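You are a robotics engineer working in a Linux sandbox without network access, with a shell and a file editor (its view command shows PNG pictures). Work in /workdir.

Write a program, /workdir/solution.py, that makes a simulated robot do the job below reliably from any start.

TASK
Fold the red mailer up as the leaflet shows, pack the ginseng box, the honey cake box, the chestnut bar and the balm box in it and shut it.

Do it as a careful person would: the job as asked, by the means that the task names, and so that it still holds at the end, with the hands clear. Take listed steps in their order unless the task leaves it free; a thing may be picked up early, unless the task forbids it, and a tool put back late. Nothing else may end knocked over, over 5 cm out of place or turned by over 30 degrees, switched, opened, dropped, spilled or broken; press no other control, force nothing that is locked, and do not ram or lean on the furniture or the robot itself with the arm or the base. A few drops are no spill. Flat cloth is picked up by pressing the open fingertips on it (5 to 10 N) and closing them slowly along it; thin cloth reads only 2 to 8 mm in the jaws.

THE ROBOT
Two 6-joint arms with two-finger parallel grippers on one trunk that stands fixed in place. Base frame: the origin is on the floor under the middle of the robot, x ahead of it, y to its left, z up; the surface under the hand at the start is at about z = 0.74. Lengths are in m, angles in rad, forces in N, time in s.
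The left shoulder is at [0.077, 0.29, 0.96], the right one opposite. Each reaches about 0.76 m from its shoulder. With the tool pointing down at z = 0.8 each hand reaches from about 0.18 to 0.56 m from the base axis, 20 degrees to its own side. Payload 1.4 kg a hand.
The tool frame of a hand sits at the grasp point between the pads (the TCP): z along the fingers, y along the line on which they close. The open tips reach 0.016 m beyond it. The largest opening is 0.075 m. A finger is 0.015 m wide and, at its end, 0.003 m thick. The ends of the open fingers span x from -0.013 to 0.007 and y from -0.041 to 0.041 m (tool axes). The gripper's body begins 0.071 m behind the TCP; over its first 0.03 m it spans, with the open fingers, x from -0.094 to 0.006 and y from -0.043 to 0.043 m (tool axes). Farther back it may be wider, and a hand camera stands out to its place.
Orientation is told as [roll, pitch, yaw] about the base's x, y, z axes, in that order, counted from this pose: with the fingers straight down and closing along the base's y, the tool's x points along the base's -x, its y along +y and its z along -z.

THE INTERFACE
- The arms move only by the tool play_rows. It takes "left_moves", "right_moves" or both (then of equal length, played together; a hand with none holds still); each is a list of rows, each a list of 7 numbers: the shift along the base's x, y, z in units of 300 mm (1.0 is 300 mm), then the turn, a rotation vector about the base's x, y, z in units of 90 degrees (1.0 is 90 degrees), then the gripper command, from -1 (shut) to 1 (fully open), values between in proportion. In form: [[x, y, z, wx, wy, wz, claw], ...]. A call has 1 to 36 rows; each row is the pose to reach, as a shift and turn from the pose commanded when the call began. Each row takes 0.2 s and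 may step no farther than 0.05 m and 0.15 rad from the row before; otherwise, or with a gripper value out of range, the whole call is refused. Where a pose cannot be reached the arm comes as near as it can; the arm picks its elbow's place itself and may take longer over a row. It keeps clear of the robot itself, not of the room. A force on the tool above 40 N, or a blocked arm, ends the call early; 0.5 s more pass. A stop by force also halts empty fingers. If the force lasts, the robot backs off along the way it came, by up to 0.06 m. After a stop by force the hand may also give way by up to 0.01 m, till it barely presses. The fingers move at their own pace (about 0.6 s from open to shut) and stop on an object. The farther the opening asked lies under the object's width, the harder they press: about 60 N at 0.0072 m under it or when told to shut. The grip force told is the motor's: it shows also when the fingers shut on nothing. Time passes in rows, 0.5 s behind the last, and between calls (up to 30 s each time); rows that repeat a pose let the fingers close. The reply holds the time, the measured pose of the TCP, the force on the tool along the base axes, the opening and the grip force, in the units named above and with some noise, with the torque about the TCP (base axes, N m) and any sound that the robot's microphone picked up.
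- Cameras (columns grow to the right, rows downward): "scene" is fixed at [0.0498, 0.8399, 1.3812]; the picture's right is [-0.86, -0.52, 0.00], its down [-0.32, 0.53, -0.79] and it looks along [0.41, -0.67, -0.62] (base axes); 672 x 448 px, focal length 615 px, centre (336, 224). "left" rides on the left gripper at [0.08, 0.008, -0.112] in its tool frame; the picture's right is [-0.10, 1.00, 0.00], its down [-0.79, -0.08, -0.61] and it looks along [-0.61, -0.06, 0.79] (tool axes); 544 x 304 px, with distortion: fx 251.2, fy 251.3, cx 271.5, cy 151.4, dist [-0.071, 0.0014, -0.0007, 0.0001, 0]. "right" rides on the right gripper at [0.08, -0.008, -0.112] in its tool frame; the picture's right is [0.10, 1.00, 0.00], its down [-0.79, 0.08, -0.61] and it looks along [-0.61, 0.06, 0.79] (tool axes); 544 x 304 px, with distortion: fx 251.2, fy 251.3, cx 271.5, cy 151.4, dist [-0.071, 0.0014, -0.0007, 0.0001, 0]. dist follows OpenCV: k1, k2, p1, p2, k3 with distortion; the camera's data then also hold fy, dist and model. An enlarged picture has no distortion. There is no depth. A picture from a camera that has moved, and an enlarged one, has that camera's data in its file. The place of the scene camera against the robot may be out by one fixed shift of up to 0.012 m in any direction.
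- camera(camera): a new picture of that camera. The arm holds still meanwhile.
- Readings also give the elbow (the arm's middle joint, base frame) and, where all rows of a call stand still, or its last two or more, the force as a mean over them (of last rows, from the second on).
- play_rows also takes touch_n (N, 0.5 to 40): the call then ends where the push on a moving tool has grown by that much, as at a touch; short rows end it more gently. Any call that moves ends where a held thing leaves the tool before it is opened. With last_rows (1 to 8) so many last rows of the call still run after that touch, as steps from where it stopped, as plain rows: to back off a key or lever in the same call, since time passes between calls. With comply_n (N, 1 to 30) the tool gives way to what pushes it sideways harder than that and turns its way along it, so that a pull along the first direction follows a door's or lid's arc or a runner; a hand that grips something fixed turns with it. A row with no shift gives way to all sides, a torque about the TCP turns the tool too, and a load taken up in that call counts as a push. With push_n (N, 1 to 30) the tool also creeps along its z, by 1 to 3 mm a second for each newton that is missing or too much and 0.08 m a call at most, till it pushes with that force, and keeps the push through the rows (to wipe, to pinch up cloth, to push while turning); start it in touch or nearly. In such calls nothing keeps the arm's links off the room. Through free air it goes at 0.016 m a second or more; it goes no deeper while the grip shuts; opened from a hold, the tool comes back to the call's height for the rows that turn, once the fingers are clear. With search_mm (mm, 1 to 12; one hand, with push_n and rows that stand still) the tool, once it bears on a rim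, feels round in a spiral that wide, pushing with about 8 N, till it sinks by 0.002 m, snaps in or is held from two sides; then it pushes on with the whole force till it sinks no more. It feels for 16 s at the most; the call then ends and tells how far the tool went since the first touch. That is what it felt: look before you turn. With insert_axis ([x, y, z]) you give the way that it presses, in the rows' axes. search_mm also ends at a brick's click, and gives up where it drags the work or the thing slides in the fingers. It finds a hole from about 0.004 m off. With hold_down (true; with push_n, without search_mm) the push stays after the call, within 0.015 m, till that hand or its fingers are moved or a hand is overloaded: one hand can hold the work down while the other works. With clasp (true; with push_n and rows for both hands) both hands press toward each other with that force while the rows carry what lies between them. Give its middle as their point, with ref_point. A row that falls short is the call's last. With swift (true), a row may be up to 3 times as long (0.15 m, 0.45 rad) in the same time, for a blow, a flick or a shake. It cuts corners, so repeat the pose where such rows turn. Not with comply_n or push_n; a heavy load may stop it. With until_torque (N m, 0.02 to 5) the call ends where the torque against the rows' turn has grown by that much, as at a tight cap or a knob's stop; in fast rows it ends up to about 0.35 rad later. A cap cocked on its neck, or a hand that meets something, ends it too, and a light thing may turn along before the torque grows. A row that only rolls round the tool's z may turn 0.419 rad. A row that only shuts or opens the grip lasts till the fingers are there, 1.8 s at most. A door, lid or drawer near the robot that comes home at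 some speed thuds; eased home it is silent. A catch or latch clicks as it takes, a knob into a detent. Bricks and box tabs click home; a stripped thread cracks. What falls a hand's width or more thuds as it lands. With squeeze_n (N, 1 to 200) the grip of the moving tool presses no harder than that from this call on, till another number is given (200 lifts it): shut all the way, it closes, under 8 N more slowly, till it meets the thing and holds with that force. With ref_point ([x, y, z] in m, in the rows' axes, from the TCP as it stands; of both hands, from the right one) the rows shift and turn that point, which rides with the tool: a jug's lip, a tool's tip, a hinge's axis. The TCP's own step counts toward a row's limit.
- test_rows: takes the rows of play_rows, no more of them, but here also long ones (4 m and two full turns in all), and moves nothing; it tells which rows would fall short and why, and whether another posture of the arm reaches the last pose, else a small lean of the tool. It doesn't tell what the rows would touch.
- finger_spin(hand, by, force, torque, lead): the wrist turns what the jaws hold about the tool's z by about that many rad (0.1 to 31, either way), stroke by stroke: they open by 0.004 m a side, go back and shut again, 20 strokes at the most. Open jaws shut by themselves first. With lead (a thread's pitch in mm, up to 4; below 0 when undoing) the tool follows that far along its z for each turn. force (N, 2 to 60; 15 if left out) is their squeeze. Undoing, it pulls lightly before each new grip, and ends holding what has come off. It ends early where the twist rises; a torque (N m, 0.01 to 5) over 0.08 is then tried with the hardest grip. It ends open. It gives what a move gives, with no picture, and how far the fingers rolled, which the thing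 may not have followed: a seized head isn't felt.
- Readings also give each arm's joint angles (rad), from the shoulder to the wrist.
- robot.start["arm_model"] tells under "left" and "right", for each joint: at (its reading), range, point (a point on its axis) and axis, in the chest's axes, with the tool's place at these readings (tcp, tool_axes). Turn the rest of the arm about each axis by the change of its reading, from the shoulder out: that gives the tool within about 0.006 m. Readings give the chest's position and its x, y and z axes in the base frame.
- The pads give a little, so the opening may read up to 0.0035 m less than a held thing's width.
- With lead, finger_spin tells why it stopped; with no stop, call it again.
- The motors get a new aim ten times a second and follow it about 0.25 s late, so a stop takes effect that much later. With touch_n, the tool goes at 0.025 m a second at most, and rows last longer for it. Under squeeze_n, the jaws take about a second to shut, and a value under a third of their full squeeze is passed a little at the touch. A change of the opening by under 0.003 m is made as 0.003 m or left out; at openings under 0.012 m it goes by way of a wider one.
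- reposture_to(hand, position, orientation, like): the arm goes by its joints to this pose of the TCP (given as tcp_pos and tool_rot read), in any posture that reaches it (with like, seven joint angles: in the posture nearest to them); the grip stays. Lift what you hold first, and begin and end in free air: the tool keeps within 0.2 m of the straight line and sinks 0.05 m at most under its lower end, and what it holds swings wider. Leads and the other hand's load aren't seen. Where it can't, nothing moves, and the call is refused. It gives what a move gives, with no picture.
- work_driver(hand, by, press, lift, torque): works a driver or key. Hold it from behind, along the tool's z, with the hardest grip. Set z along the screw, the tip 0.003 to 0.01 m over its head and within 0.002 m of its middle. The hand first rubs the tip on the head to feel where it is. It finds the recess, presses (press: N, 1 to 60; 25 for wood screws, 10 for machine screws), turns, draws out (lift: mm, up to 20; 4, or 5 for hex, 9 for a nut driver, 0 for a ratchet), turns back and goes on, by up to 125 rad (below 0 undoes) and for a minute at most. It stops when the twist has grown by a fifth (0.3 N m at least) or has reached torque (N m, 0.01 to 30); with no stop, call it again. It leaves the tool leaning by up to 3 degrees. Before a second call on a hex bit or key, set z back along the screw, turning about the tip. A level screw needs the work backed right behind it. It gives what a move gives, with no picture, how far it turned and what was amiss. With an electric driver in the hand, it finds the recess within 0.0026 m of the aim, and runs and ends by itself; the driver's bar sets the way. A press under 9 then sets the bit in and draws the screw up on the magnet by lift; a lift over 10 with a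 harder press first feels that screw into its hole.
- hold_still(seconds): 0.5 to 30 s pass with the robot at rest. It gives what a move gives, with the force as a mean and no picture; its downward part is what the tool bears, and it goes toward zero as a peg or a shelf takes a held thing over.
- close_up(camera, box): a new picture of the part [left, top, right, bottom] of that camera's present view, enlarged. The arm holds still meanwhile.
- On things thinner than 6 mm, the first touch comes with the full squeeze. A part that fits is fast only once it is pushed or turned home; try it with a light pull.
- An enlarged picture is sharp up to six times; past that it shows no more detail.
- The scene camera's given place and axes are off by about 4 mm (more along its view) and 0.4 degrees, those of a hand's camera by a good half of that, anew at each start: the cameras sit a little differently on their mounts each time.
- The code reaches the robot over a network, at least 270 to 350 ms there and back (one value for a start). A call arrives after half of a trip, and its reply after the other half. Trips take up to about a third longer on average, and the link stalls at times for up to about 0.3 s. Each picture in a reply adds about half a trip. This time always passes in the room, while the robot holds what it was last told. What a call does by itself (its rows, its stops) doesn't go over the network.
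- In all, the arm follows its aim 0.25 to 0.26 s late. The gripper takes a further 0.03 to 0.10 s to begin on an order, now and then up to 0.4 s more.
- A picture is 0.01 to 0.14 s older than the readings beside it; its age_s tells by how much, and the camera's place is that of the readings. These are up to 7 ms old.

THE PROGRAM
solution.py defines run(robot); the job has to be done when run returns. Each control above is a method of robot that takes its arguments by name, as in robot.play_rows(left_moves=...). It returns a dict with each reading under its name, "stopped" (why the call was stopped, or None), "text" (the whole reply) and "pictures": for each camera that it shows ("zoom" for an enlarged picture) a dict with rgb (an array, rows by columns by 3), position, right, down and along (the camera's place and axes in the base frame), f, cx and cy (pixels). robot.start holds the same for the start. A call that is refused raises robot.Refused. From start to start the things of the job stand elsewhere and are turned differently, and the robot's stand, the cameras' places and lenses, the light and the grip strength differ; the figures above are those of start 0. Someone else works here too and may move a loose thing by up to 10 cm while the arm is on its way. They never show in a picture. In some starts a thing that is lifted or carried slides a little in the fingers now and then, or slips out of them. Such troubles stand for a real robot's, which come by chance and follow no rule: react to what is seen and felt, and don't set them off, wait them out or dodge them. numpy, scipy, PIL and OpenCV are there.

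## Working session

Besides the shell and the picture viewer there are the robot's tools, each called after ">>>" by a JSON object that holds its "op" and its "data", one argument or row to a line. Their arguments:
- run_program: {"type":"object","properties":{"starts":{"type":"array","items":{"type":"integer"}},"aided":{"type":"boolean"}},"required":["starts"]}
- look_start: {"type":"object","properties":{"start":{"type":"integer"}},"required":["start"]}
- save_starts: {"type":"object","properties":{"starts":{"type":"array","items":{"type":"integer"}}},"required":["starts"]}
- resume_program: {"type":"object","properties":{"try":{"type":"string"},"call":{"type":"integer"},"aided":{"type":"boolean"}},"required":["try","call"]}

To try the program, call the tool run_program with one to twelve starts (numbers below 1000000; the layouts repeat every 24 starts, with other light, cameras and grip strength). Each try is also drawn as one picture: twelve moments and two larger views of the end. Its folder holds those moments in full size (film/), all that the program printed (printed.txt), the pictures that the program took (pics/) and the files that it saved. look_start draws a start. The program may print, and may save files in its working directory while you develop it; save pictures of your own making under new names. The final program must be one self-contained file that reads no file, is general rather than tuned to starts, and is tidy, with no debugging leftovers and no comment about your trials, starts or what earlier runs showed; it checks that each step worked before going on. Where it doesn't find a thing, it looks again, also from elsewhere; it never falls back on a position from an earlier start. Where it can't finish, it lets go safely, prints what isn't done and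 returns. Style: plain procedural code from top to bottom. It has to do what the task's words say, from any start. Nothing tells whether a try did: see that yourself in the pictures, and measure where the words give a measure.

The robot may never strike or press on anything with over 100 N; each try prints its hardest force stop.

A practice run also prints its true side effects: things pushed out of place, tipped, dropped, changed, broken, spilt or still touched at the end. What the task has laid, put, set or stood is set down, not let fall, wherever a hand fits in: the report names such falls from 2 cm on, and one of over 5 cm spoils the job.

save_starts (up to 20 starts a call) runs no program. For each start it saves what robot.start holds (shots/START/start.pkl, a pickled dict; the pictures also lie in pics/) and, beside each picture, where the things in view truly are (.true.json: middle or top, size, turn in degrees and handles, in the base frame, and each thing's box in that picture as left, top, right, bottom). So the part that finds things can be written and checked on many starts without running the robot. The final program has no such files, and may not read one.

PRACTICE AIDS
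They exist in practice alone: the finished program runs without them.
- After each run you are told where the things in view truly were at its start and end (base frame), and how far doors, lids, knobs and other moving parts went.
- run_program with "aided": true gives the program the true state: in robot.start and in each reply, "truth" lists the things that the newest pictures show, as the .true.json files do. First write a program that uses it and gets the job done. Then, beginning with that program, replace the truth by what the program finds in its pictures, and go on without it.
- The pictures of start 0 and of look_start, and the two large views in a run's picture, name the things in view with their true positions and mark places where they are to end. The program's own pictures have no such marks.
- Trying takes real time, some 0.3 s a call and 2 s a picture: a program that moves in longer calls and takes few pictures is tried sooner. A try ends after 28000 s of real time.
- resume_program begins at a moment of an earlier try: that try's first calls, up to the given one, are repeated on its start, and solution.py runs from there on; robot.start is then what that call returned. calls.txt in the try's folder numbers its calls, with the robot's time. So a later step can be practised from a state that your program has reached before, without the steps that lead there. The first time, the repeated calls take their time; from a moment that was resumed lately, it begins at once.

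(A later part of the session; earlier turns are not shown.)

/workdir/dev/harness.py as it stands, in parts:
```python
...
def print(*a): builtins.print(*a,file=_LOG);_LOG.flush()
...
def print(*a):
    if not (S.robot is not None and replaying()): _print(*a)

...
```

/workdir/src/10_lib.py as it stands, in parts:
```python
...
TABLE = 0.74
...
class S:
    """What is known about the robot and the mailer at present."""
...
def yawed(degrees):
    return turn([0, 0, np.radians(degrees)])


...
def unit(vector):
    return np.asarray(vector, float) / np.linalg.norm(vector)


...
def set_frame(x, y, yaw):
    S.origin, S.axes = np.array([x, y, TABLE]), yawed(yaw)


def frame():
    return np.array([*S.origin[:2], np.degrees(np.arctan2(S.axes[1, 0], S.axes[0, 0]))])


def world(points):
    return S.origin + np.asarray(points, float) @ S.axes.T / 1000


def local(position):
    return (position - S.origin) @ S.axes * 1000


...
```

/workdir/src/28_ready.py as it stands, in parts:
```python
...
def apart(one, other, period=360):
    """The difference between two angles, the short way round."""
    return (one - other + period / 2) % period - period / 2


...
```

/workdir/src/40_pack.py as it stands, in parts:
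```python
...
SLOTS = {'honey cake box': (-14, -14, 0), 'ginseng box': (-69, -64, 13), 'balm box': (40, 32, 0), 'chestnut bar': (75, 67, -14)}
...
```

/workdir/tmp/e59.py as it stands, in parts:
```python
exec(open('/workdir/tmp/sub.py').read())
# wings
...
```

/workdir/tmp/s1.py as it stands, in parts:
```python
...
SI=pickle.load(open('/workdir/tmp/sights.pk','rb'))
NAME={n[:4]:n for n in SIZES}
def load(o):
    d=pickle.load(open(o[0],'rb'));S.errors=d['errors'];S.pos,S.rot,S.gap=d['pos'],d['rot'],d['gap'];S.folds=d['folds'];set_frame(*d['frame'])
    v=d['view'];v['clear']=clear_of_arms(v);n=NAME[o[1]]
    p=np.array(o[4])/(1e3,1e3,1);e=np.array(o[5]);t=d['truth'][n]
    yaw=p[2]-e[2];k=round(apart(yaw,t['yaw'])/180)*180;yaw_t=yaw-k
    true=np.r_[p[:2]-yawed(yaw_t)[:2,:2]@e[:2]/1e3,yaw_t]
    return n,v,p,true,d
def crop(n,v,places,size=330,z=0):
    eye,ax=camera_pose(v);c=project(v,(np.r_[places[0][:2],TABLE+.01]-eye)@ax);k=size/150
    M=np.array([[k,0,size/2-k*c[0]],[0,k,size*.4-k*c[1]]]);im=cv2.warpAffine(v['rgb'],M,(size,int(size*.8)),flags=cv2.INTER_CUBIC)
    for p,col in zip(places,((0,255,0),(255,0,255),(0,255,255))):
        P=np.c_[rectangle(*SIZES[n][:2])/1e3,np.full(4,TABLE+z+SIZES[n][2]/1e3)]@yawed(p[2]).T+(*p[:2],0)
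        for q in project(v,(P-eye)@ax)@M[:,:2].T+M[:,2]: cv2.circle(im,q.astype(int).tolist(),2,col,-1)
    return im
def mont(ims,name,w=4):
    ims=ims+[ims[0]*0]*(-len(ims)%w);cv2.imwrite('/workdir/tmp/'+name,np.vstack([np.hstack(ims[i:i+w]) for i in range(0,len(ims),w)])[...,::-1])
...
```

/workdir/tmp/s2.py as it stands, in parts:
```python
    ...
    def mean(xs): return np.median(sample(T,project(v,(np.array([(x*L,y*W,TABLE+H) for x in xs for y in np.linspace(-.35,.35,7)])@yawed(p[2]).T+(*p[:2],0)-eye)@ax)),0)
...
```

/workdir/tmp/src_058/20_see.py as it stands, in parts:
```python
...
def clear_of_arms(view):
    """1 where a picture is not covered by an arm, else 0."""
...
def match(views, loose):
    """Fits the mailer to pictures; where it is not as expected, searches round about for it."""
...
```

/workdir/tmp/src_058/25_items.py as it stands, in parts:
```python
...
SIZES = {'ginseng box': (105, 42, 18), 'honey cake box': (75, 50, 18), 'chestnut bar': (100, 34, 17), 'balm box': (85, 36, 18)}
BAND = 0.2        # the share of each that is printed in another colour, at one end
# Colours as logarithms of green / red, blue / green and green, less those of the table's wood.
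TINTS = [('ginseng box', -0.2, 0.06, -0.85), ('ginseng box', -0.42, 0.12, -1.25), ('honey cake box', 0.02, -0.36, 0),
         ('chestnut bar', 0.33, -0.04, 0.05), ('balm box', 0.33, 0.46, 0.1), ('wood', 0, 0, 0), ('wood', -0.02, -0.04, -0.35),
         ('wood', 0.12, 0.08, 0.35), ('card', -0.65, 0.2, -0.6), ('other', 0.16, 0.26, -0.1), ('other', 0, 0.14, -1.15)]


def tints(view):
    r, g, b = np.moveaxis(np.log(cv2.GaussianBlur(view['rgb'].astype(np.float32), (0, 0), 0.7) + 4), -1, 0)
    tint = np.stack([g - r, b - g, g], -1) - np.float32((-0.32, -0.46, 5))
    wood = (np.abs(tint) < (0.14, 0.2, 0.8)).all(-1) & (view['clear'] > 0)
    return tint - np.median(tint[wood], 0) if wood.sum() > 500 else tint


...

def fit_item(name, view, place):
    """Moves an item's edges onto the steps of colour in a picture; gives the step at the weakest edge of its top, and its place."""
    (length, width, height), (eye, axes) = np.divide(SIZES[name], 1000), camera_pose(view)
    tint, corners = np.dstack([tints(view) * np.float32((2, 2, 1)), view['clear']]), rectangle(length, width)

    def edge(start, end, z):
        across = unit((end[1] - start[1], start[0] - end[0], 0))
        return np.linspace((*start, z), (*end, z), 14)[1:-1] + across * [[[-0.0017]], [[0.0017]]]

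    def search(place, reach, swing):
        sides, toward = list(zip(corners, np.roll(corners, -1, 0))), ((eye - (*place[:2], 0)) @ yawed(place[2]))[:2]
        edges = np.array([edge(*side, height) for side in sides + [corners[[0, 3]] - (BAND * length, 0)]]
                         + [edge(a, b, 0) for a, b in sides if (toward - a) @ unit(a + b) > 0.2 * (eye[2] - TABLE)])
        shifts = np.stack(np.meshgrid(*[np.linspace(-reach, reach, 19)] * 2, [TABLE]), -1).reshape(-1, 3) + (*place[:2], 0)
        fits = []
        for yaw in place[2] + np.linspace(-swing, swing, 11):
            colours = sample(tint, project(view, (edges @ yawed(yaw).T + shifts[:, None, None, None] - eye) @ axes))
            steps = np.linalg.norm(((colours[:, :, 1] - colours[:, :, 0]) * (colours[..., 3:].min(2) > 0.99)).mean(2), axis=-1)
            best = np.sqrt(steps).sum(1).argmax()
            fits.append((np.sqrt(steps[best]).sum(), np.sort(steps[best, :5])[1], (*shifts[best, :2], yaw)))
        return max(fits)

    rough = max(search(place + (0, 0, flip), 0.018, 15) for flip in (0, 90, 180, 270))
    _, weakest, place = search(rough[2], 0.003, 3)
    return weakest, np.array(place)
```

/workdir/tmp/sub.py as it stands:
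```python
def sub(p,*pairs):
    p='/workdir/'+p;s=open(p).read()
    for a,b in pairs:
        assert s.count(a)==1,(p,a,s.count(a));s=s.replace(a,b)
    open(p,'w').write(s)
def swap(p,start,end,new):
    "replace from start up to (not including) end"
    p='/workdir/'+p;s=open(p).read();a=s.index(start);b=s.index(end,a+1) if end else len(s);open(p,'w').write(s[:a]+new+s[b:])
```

```bash
cd /workdir; cp src/25_items.py tmp/25_items_059.py; python3 - <<'EOF'
exec(open('/workdir/tmp/sub.py').read())
sub('src/25_items.py',("BAND = 0.2        # the share of each that is printed in another colour, at one end\n",""),
("('other', 0, 0.14, -1.15)]\n","""('other', 0, 0.14, -1.15)]
# A sixth of each item, at one end, is printed in another colour: the step of colour to that band.
BANDS = {'ginseng box': (0.4, -0.25, 1.05), 'honey cake box': (-0.44, -0.2, -0.9), 'chestnut bar': (0.12, -0.2, -0.62), 'balm box': (0.22, 0.22, -0.6)}
"""),
("[corners[[0, 3]] - (BAND * length, 0)]","[corners[[0, 3]] - (0.16 * length, 0)]"),
("""            steps = np.linalg.norm(((colours[:, :, 1] - colours[:, :, 0]) * (colours[..., 3:].min(2) > 0.99)).mean(2), axis=-1)
""","""            changes = ((colours[:, :, 1] - colours[:, :, 0]) * (colours[..., 3:].min(2) > 0.99)).mean(2)[..., :3] * (2, 2, 1)
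            steps = np.linalg.norm(changes, axis=-1)
            steps[:, 4] = BW * (changes[:, 4] @ -unit(np.multiply(BANDS[name], (2, 2, 1)))).clip(0)
"""),("tints(view) * np.float32((2, 2, 1)), view['clear']","tints(view), view['clear']"))
EOF
cat > tmp/s4.py <<'EOF'
exec(open('/workdir/tmp/s1.py').read().split("if __name__")[0])
np.set_printoptions(precision=1,suppress=True,linewidth=200)
BW=float(sys.argv[1]);rng=np.random.default_rng(0);res=[]
if BW==0: exec(open('/workdir/tmp/25_items_059.py').read())
for o in SI:
    n,v,p,t,d=load(o);g=t+rng.uniform(-1,1,3)*(.008,.008,6)
    if np.hypot(*o[5][:2])>35 or d['truth'][n]['tilt']>3 or '056_start5' in o[0]: continue
    st,q=fit_item(n,v,g);e=np.r_[(q-t)[:2]@yawed(t[2])[:2,:2]*1e3,apart(q[2],t[2],180)]
    res.append((o,st,e,abs(apart(q[2],t[2]))>90,q))
pickle.dump(res,open(f'/workdir/tmp/s4_{sys.argv[1]}.pk','wb'))
for k in NAME:
    r=[x for x in res if x[0][1]==k];E=np.array([x[2] for x in r]);st=np.array([x[1] for x in r]);bad=(np.abs(E)>(9,9,4)).any(1)
    print(k,len(r),'flip',np.mean([x[3] for x in r]).round(2),'bad',bad.sum(),'steps',np.sort(st[bad]).round(2).tolist(),'rms',np.sqrt((E[~bad]**2).mean(0)),'good steps pct',np.percentile(st[~bad],(3,10,25,50)).round(2).tolist())
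EOF
(python3 tmp/s4.py 0 > tmp/o0.txt & python3 tmp/s4.py 3 > tmp/o3.txt; wait; cat tmp/o0.txt tmp/o3.txt)
```

```text
gins 85 flip 0.91 bad 4 steps [0.18000000715255737, 0.23000000417232513, 0.33000001311302185, 0.38999998569488525] rms [2.3 2.5 0.7] good steps pct [0.28, 0.33, 0.38, 0.43]
hone 87 flip 0.98 bad 0 steps [] rms [3.  3.4 0.7] good steps pct [0.16, 0.19, 0.25, 0.36]
ches 85 flip 0.09 bad 0 steps [] rms [2.6 2.8 0.5] good steps pct [0.21, 0.28, 0.36, 0.45]
balm 103 flip 0.4 bad 0 steps [] rms [3.1 3.4 0.6] good steps pct [0.29, 0.36, 0.43, 0.54]
gins 85 flip 1.0 bad 0 steps [] rms [3.1 2.6 0.6] good steps pct [0.32, 0.41, 0.45, 0.54]
hone 87 flip 0.93 bad 5 steps [0.23, 0.38, 0.4, 0.42, 0.42] rms [2.8 3.4 0.6] good steps pct [0.28, 0.33, 0.44, 0.49]
ches 85 flip 0.99 bad 1 steps [0.2] rms [2.7 2.8 0.5] good steps pct [0.28, 0.34, 0.48, 0.58]
balm 103 flip 1.0 bad 0 steps [] rms [3.4 3.4 0.6] good steps pct [0.39, 0.54, 0.64, 0.72]
```

```bash
cd /workdir; sed -i "s/np.sort(st\[bad\]).round(2).tolist()/[(x[0][0][14:-9],round(float(x[1]),2),x[2].round().tolist()) for x,b in zip(r,bad) if b]/" tmp/s4.py; (python3 tmp/s4.py 1 > tmp/o0.txt & python3 tmp/s4.py 1.7 > tmp/o3.txt; wait; cat tmp/o0.txt tmp/o3.txt)
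```

```text
gins 85 flip 1.0 bad 0 steps [] rms [3.  2.6 0.6] good steps pct [0.34, 0.41, 0.45, 0.54]
hone 87 flip 0.99 bad 0 steps [] rms [2.7 3.4 0.6] good steps pct [0.18, 0.28, 0.4, 0.48]
ches 85 flip 1.0 bad 0 steps [] rms [2.7 2.8 0.5] good steps pct [0.27, 0.34, 0.46, 0.57]
balm 103 flip 1.0 bad 1 steps [('059_start93/v420_', 0.72, [9.0, -0.0, 1.0])] rms [3.3 3.4 0.6] good steps pct [0.38, 0.45, 0.51, 0.64]
gins 85 flip 1.0 bad 0 steps [] rms [3.  2.6 0.6] good steps pct [0.33, 0.41, 0.45, 0.54]
hone 87 flip 0.98 bad 1 steps [('056_start8/v034', 0.4, [12.0, -4.0, -1.0])] rms [2.7 3.4 0.6] good steps pct [0.24, 0.29, 0.41, 0.48]
ches 85 flip 1.0 bad 0 steps [] rms [2.7 2.8 0.5] good steps pct [0.27, 0.34, 0.48, 0.58]
balm 103 flip 1.0 bad 1 steps [('059_start93/v420_', 0.72, [9.0, -0.0, 1.0])] rms [3.3 3.4 0.5] good steps pct [0.39, 0.5, 0.61, 0.7]
```

```bash
cd /workdir; python3 - <<'EOF'
exec(open('/workdir/tmp/sub.py').read())
sub('src/25_items.py',("= BW * (changes","= (changes"),("def fit_item(name, view, place):","def fit_item(name, view, place, floor=TABLE):"),
("[np.linspace(-reach, reach, 19)] * 2, [TABLE])","[np.linspace(-reach, reach, 19)] * 2, [floor])"))
EOF
cat > tmp/s5.py <<'EOF'
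exec(open('/workdir/tmp/s1.py').read().split("if __name__")[0])
np.set_printoptions(precision=1,suppress=True,linewidth=200)
res=[];ims=[]
for d_ in sorted(glob.glob('/workdir/runs/05[6-9]_start*')):
    L=open(d_+'/log.txt').read().split('\n');last=0
    for i,l in enumerate(L):
        m=re.search(r'#(\d+)',l)
        if m: last=int(m[1])
        m=re.match(r'plan inside (\w+)',l)
        if not m: continue
        n=NAME[m[1][:4]];f=min((f for f in glob.glob(d_+'/v*_[lr]*.pkl') if int(f.split('/v')[-1].split('_')[0])>last),key=lambda f:int(f.split('/v')[-1].split('_')[0]))
        d=pickle.load(open(f,'rb'));S.errors=d['errors'];S.pos,S.rot,S.gap=d['pos'],d['rot'],d['gap'];S.folds=d['folds'];set_frame(*d['frame']);v=d['view'];v['clear']=clear_of_arms(v)
        t=re.search(n[:4]+r'\[([^]]*)\] y(-?\d+) t(\d+)',L[i+1]);tp=[float(x) for x in t[1].split()]
        g=np.r_[world((SLOTS[n][1],5,0))[:2],frame()[2]+90]
        st,q=fit_item(n,v,g,TABLE+.003);lq=local(np.r_[q[:2],TABLE]);e=np.r_[lq[:2]-tp[:2],apart(q[2]-frame()[2]-90,float(t[2]),180)]
        res.append((n,f[14:],st,e,tp,t[3]));ims.append(crop(n,v,[np.r_[world(tp)[:2],frame()[2]+90+float(t[2])],q],220,.003))
for n in SIZES:
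    r=[x for x in res if x[0]==n];E=np.array([x[3] for x in r]);bad=(np.abs(E)>(5,5,4)).any(1)
    print(n,len(r),'mean',E[~bad].mean(0),'std',E[~bad].std(0),'steps',np.percentile([x[2] for x in r],(0,10,50)).round(2).tolist())
    for x,b in zip(r,bad):
        if b: print('    ',x[1],round(float(x[2]),2),x[3],x[4:])
mont(ims[-24:],'sight_c.png',6)
EOF
python3 tmp/s5.py
```

```text
Traceback (most recent call last):
  File "/workdir/tmp/s5.py", line 5, in <module>
    L=open(d_+'/log.txt').read().split('\n');last=0
      ~~~~^^^^^^^^^^^^^^^
FileNotFoundError: [Errno 2] No such file or directory: '/workdir/runs/057_start14/log.txt'
```

View /workdir/tmp/sight_c.png

```text
The path /workdir/tmp/sight_c.png does not exist. Please provide a valid path.
```

```bash
cd /workdir; ls; wc -l src/*; cat b.sh; cat src/40_pack.py src/50_shut.py src/90_run.py
```

```text
__pycache__
b.sh
dev
mk.sh
pics
runs
shots
solution.py
src
start0
tmp
  382 src/10_lib.py
   44 src/15_model.py
  293 src/20_see.py
  119 src/25_items.py
  275 src/28_ready.py
  358 src/30_fold.py
   72 src/40_pack.py
  180 src/50_shut.py
   42 src/90_run.py
 1765 total
#!/bin/bash
# build solution.py from src + harness + experiment, then dry-run it (always!): ./b.sh dev/rN.py layouts...
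cd /workdir; f=$1; shift; cat src/*.py dev/harness.py dev/which.py "$f" > solution.py; python3 -m py_compile solution.py && python3 dev/mock.py "$@" 2>&1 | tail -${N:-40}


# ---------------------------------------------------------------- packing

# The items lie side by side across the base: u where each is lowered, u where it is left, and the tilt that clears the side wall.
SLOTS = {'honey cake box': (-14, -14, 0), 'ginseng box': (-69, -64, 13), 'balm box': (40, 32, 0), 'chestnut bar': (75, 67, -14)}


def stand_by(hand):
    """The waypoint beside the mailer from which a hand watches it."""
    return at((SIDE[hand] * 235, -20, 170), leaning(hand, 25, 0, 90), 75)


def is_inside(name, hand):
    """Looks down into the mailer for an item."""
    travel(**{hand: [at((SIDE[hand] * 60, -20, 140), leaning(hand, 0, 0, 90), 75)]})
    shares = table_map([picture(hand)], 0.021)
    inside = (np.abs(local(GROUND)[..., :2]) < (98, 62)).all(-1)
    area = shares[name][inside].sum() * (CELL * 1000) ** 2 / np.prod(SIZES[name][:2])
    dbg_plan('inside', name, area, *[shares[other][inside].sum() * 16 / np.prod(SIZES[other][:2]) for other in SLOTS])
    return area > 0.1


def put_in(name, hand, place, highest):
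    """Carries a gripped item to its slot and sets it down there, or takes it back if it comes to rest too high."""
    lowered, final, tilt = SLOTS[name]

    def inside(u, z, v=5, tilt=tilt):
        return at((u, v, z), turn(S.axes @ (0, np.radians(tilt), 0)) @ leaning(hand, 0, 28, 0))

    def carry(*path, step=35):
        return go(hand, *path, step=step, carrying=True) and S.gap[hand] > 25

    way = over(place, 30, 28), inside(SIDE[hand] * 205, 34, -30, 0), inside(SIDE[hand] * 175, 95, -32, 0), inside(lowered, 95, -25)
    if carry(*way, inside(lowered, 85)) and carry(inside(lowered, 40), step=20):
        dbg('carried', hand)
        level = touch_down(hand, depth=2)
        dbg('floor', hand)
        if level < highest:
            go(hand, inside(lowered, level + 2), inside(final, level + 1, tilt=tilt * 0.7), step=3, rest=1)
            jaws(hand, S.gap[hand] + 5, rest=2, squeeze_n=200)
            go(hand, inside(final, level + 22, tilt=tilt * 0.7), step=8)
            go(hand, inside(final, 110, -10, tilt * 0.7))
            return
    if S.gap[hand] > 25 and carry(by((0, 0, max(0, 95 - tip(hand)[2])), hand), *way[2::-1]):
        touch_down(hand, 2.5, depth=-4)
    dbg('lost', hand)
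    S.items[name] = np.array([*world(tip(hand))[:2], place[2]])
    release(hand, S.gap[hand] + 8, max(40, 110 - tip(hand)[2]))


def pack(name):
    for attempt in range(4):
        look('lid', 'left wing', 'right wing')
        set_aside(name, free_space([(frame(), [rectangle(330, 220)])]))
        hand = hand_for(name)
        place = packing_grip(hand, S.items[name])[0]
        if take(name, place, 28, spare=22 - 10 * (attempt % 2)):
            put_in(name, hand, place, 24 + 5 * attempt)
        packed = (np.abs(tip(hand)[:2]) < (130, 90)).all() and is_inside(name, hand)
        dbg_items()
        travel(**{hand: [stand_by(hand)]})
        if packed:
            del S.items[name]
            return
    raise Failed(f'the {name} could not be packed')


def pack_all():
    travel(**{hand: [by((0, -20, 45), hand), stand_by(hand)] for hand in HANDS})
    for name in SLOTS:
        pack(name)


# ---------------------------------------------------------------- shutting

def fold_wing(hand, most):
    """Sweeps a wing of the upright lid round, so far that it springs back square; False if the fingertip stuck at its crease."""
    side, hinge = SIDE[hand], lid_at(123)
    leans = {-25: (60, 13, 12), 0: (65, 15, 14), 45: (62, 18, 14), 90: (53, 23, 4), 125: (27, 55, 2), 165: (24, 58, 0)}

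    def sweep(angle, newtons=0):
        radius, lid_gives = np.interp(angle, (0, 90, 160), (46, 40, 42)), 2.8 * newtons * max(0, cos(angle))
        point = (side * (97.5 + radius * cos(angle) + 7 * sin(angle)), hinge - radius * sin(angle) - lid_gives, 123)
        lean = [np.interp(angle, list(leans), values) for values in zip(*leans.values())]
        return strained(hand, at(point, leaning(hand, *lean), 0), (-side * newtons * sin(angle), -newtons * cos(angle), 0))

    axes, behind = sweep(-25)[1], hinge + 34 - min(0, S.folds[hand + ' wing'])
    go(hand, *[at((side * u, v, 132), axes, 0) for u, v in ((205, 20), (185, behind), (140, behind))])
    go(hand, sweep(-15), *[sweep(angle, 3.2) for angle in (0, 15, 30, 45)], step=10)
    dbg('45', hand)
    go(hand, *[sweep(angle, 3.2) for angle in (60, 75, 90)], step=10)
    dbg('90', hand)
    go(hand, *[sweep(angle, 3.2) for angle in (105, 122)], step=10)
    dbg('122', hand)
    follow(hand, [sweep(angle) for angle in (140, most - 3, most)], 20, step=10)
    wait(8)
    dbg('held', hand)
    bent = abs(lag(hand)[0]) < 18
    go(hand, *[sweep(angle) for angle in (135, 110, 95, 80, 65, 50)], step=20)
    go(hand, *[at((side * u, -25, 140), sweep(65)[1]) for u in (150, 185)])
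    S.folds[hand + ' wing'] = 90 if bent else 68
    look('lid')
    return bent


def bend_flap(hand):
    """Pinches the tuck flap and turns it about its crease."""
    crease = lid_at(194)

    def grip(angle, gap=None, radius=24):
        axes = turn(S.axes[:, 0] * np.radians(angle)) @ leaning(hand, 55, 0, 90)
        return at((SIDE[hand] * 58, crease - radius * sin(angle), 194 + radius * cos(angle)), axes, gap)

    go(hand, at((SIDE[hand] * 170, 0, 215), grip(0)[1], 50), at((SIDE[hand] * 125, crease, 232), grip(0)[1]))
    go(hand, grip(0), step=25)
    jaws(hand, 0, rest=2, squeeze_n=25)
    dbg('pinched', hand)
    go(hand, *[grip(angle) for angle in (13, 26, 39, 52, 65, 78)], swing=0.08, rest=1)
    dbg('bent', hand)
    wait(8)
    go(hand, grip(60), grip(45), swing=0.1)
    jaws(hand, 40, rest=1, squeeze_n=200)
    dbg('let go', hand)
    go(hand, grip(45, radius=90))
    S.folds['flap'] = 45
    look('lid', 'flap')


def on_panel(name, u, v, lid, flap, off=0):
    """A point on (or off) the outside of the lid or the flap, and the way into the card there."""
    axes, shift = panel_poses({'back': S.folds['back'], 'lid': lid + 90 - S.folds['back'], 'flap': flap})[name]
    return axes @ (u, v, -off) + shift + (0, -1.5, 0), axes[:, 2]


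def shut_lid():
    """Brings the lid down with open jaws astride its front crease, which keep the flap bent till it is behind the front wall.

    Gives the height to which the fingertips got on the lid.
    """
    u, prop, corner = 28, leaning('right', 54, -11, 0), np.array([0, 0, 2.5])
    stop = np.array([u + 10, 74, 42])

    def lean(back, out=24):
        return turn(S.axes[:, 0] * np.radians(back)) @ leaning('left', out, 0, 90)

    def astride(lid, flap, spare=0, off=0):
        axes = lean(*[np.interp(lid + flap, (45, 120, 140, 180), values) for values in ((22, 6, 6, 27), (36, 25, 24, 24))])
        point, (crease, inward) = on_panel('flap', u, 295, lid, flap, off)[0], on_panel('lid', u, 259, lid, flap)
        gap = min(75, (crease - point) @ inward / (axes[:, 1] @ S.axes @ inward) + spare)
        return at(point + corner + (0, max(0, tip('right')[1] - stop[1]), 0), axes, gap, -1)

    def steer(*stages):
        """False if the wings bear on the side walls, so that the lid pushes the hand back."""
        for stage in stages:
            for _ in range(3):
                position, axes, gap = astride(*stage)
                tilted = turn(rotvec(S.aim['left'][1] @ S.rot['left'].T)) @ axes
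                beyond = S.axes @ np.clip(lag('left') * (0, 1, 1), -40, 40) / 1000
                go('left', (position + TIP * (axes[:, 2] - tilted[:, 2]) + beyond, tilted, gap), step=8)
                dbg(f'{stage}', *HANDS)
                if lag('left')[1] < -18:
                    return False
                if np.linalg.norm((local(astride(*stage)[0]) - local(S.pos['left']))[1:]) < 4:
                    break
        return True

    def press_home():
        """Presses the lid down with the upper finger; gives the height that the fingertips come to."""
        spot = 129.5 + np.linalg.norm((tip('left', 1) - on_panel('lid', u, 129.5, 0, 0)[0])[1:])

        def on_lid(lid, newtons, back=8, gap=75, holding=0):
            point, inward = on_panel('lid', u, spot, lid, 90)
            return strained('left', at(point + corner + (0, holding, 0), lean(back), gap, 1), inward * newtons)

        go('left', on_lid(77, 3, 12, S.gap['left'] + 3, max(0, lag('left')[1] / 2)), step=4, rest=1)
        dbg('deeper', *HANDS)
        move(left=[on_lid(80, 3)], right=[(S.pos['right'] + S.axes @ (0, 0.003, 0), S.rot['right'], None)], step=6, rest=1)
        dbg('eased', *HANDS)
        go('left', *[on_lid(lid, 4) for lid in (83, 86, 90)], step=4, rest=1)
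        dbg('down', 'left')
        if tip('left', 1)[2] < 82:
            for newtons in (8, 14):
                push('left', (0, 0, -newtons), rounds=3)
            wait(15)
            dbg('pressed', 'left')
        return tip('left')[2]

    lid, flap = S.folds['lid'] + S.folds['back'] - 90, S.folds['flap']
    travel(left=[astride(lid, flap, 99, 60), astride(lid, flap, 99, 14)],
           right=[at((190, 30, 90), prop, 0), at((150, 90, 60), prop), at(stop + (0, 14, 0), prop)])
    move(left=[astride(lid, flap, 99)], right=[at(stop, prop)], step=8)
    stages = (10, 54, 99), (21, 66, 99), (31, 78, 20), (38, 90, 8), (43, 102, 2), (48, 112), (55, 116), (62, 116), (67, 114), (71, 111)
    entered = steer(*[stage for stage in stages if stage[0] + stage[1] > lid + flap])
    S.origin = world((0, max(0, tip('right')[1] - stop[1]), 0))
    level = press_home() if entered else np.inf
    S.folds.update({'lid': 90, 'flap': 90} if level < 78 else {'lid': 25, 'flap': 55})
    go('left', (S.pos['left'], S.rot['left'], 75))
    lift_off('left', height=max(40, 200 - tip('left')[2]))
    go('right', by((0, 14, 0), 'right'), at((150, 90, 60), prop), at((190, 30, 120), prop))
    travel(left=[by((-100, -20, 0), 'left'), stand_by('left')], right=[stand_by('right')])
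    look('lid', 'flap')
    return level


def open_lid():
    """Holds the mailer down by a side wall and turns the half shut lid back by its flap, so that it springs upright."""
    holding, lifting, lid = leaning('right', 35, 0, 0), leaning('left', 55, 0, 0), S.folds['lid']

    def under(angle, u=-75):
        return at(on_panel('flap', u, 293, angle, S.folds['flap'], -8)[0], lifting, 0)

    travel(left=[under(lid + 8, -160)], right=[at((150, -58, 95), holding, 0), at((103, -58, 75), holding)])
    touch_down('right', depth=50)
    push('right', (0, 0, -10))
    go('left', under(lid + 8), step=25)
    dbg('under', *HANDS)
    go('left', *[under(angle) for angle in np.linspace(lid, -12, 8)], step=20)
    wait(5)
    dbg('open', *HANDS)
    go('left', under(10), under(30), under(30, -160), step=25)
    go('right', (S.pos['right'], S.rot['right'], None), at((125, -58, 90), holding), at((190, -40, 130), holding))
    S.folds['lid'] = 10
    look('lid', 'flap')


def fold_wings(most=153):
    for hand in reversed(HANDS):
        travel(**{hand: [at((SIDE[hand] * 205, 20, 132), leaning(hand, 60, 13, 12), 0)]})
        hold_front(OTHER[hand], S.places['lid'])
        look('lid', hand + ' wing')
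        if not any(fold_wing(hand, most) for _ in range(4)):
            raise Failed(f'the {hand} wing of the lid could not be bent')
        if hand == 'left' and S.folds.get('flap', 0) < 30:
            bend_flap(hand)
        let_go_front(OTHER[hand])


def shut():
    for most in (157, 160, 163, 163):
        travel(right=[at((210, -20, 150), leaning('right', 30, 0, 0), 0)])
        look('lid', 'flap')
        level = shut_lid()
        if S.folds['lid'] > 72:
            if level > 66:
                raise Failed('the lid does not go right down')
            return
        if S.folds['lid'] > 28:
            open_lid()
        if level > 78:
            fold_wings(most)
    raise Failed('the lid does not stay shut')


# ---------------------------------------------------------------- the job

def get_ready():
    survey()
    choose_places()
    make_room()
    lay_straight()


def withdraw():
    """Opens the hands and takes them up and out to the sides."""
    S.pressing = {}
    move(**{hand: [(S.pos[hand], S.rot[hand], max(S.gap[hand], 20) + 8 if S.gap[hand] < 65 else 75)] for hand in HANDS}, rest=2, squeeze_n=200)
    move(**{hand: [(S.pos[hand] * (1, 1, 0) + max(S.pos[hand][2], 0.92) * UP, None, None)] for hand in HANDS}, step=20)
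    move(**{hand: [(np.array([0.3, -0.36 * SIDE[hand], 0.98]), DOWN, 75)] for hand in HANDS})


def start(robot):
    S.robot = robot
    note(robot.start)
    for hand in HANDS:
        S.sent[hand], S.aim[hand] = S.read[hand], (S.pos[hand], S.rot[hand], S.gap[hand])


STEPS = (('laying the blank straight', get_ready), ('raising the front and back walls', raise_walls), ('folding the ears in', fold_ears),
         ('folding and locking the side walls', fold_sides), ('packing the items', pack_all),
         ('folding the wings and the tuck flap', fold_wings), ('shutting the lid', shut))


def run(robot):
    start(robot)
    for number, (_, step) in enumerate(STEPS):
        try:
            step()
        except (Failed, robot.Refused) as trouble:
            print(f'Stopped: {trouble}. Not done:', ', '.join(name for name, _ in STEPS[number:]))
            break
    else:
        print('The mailer is folded, packed and shut.')
    withdraw()
```

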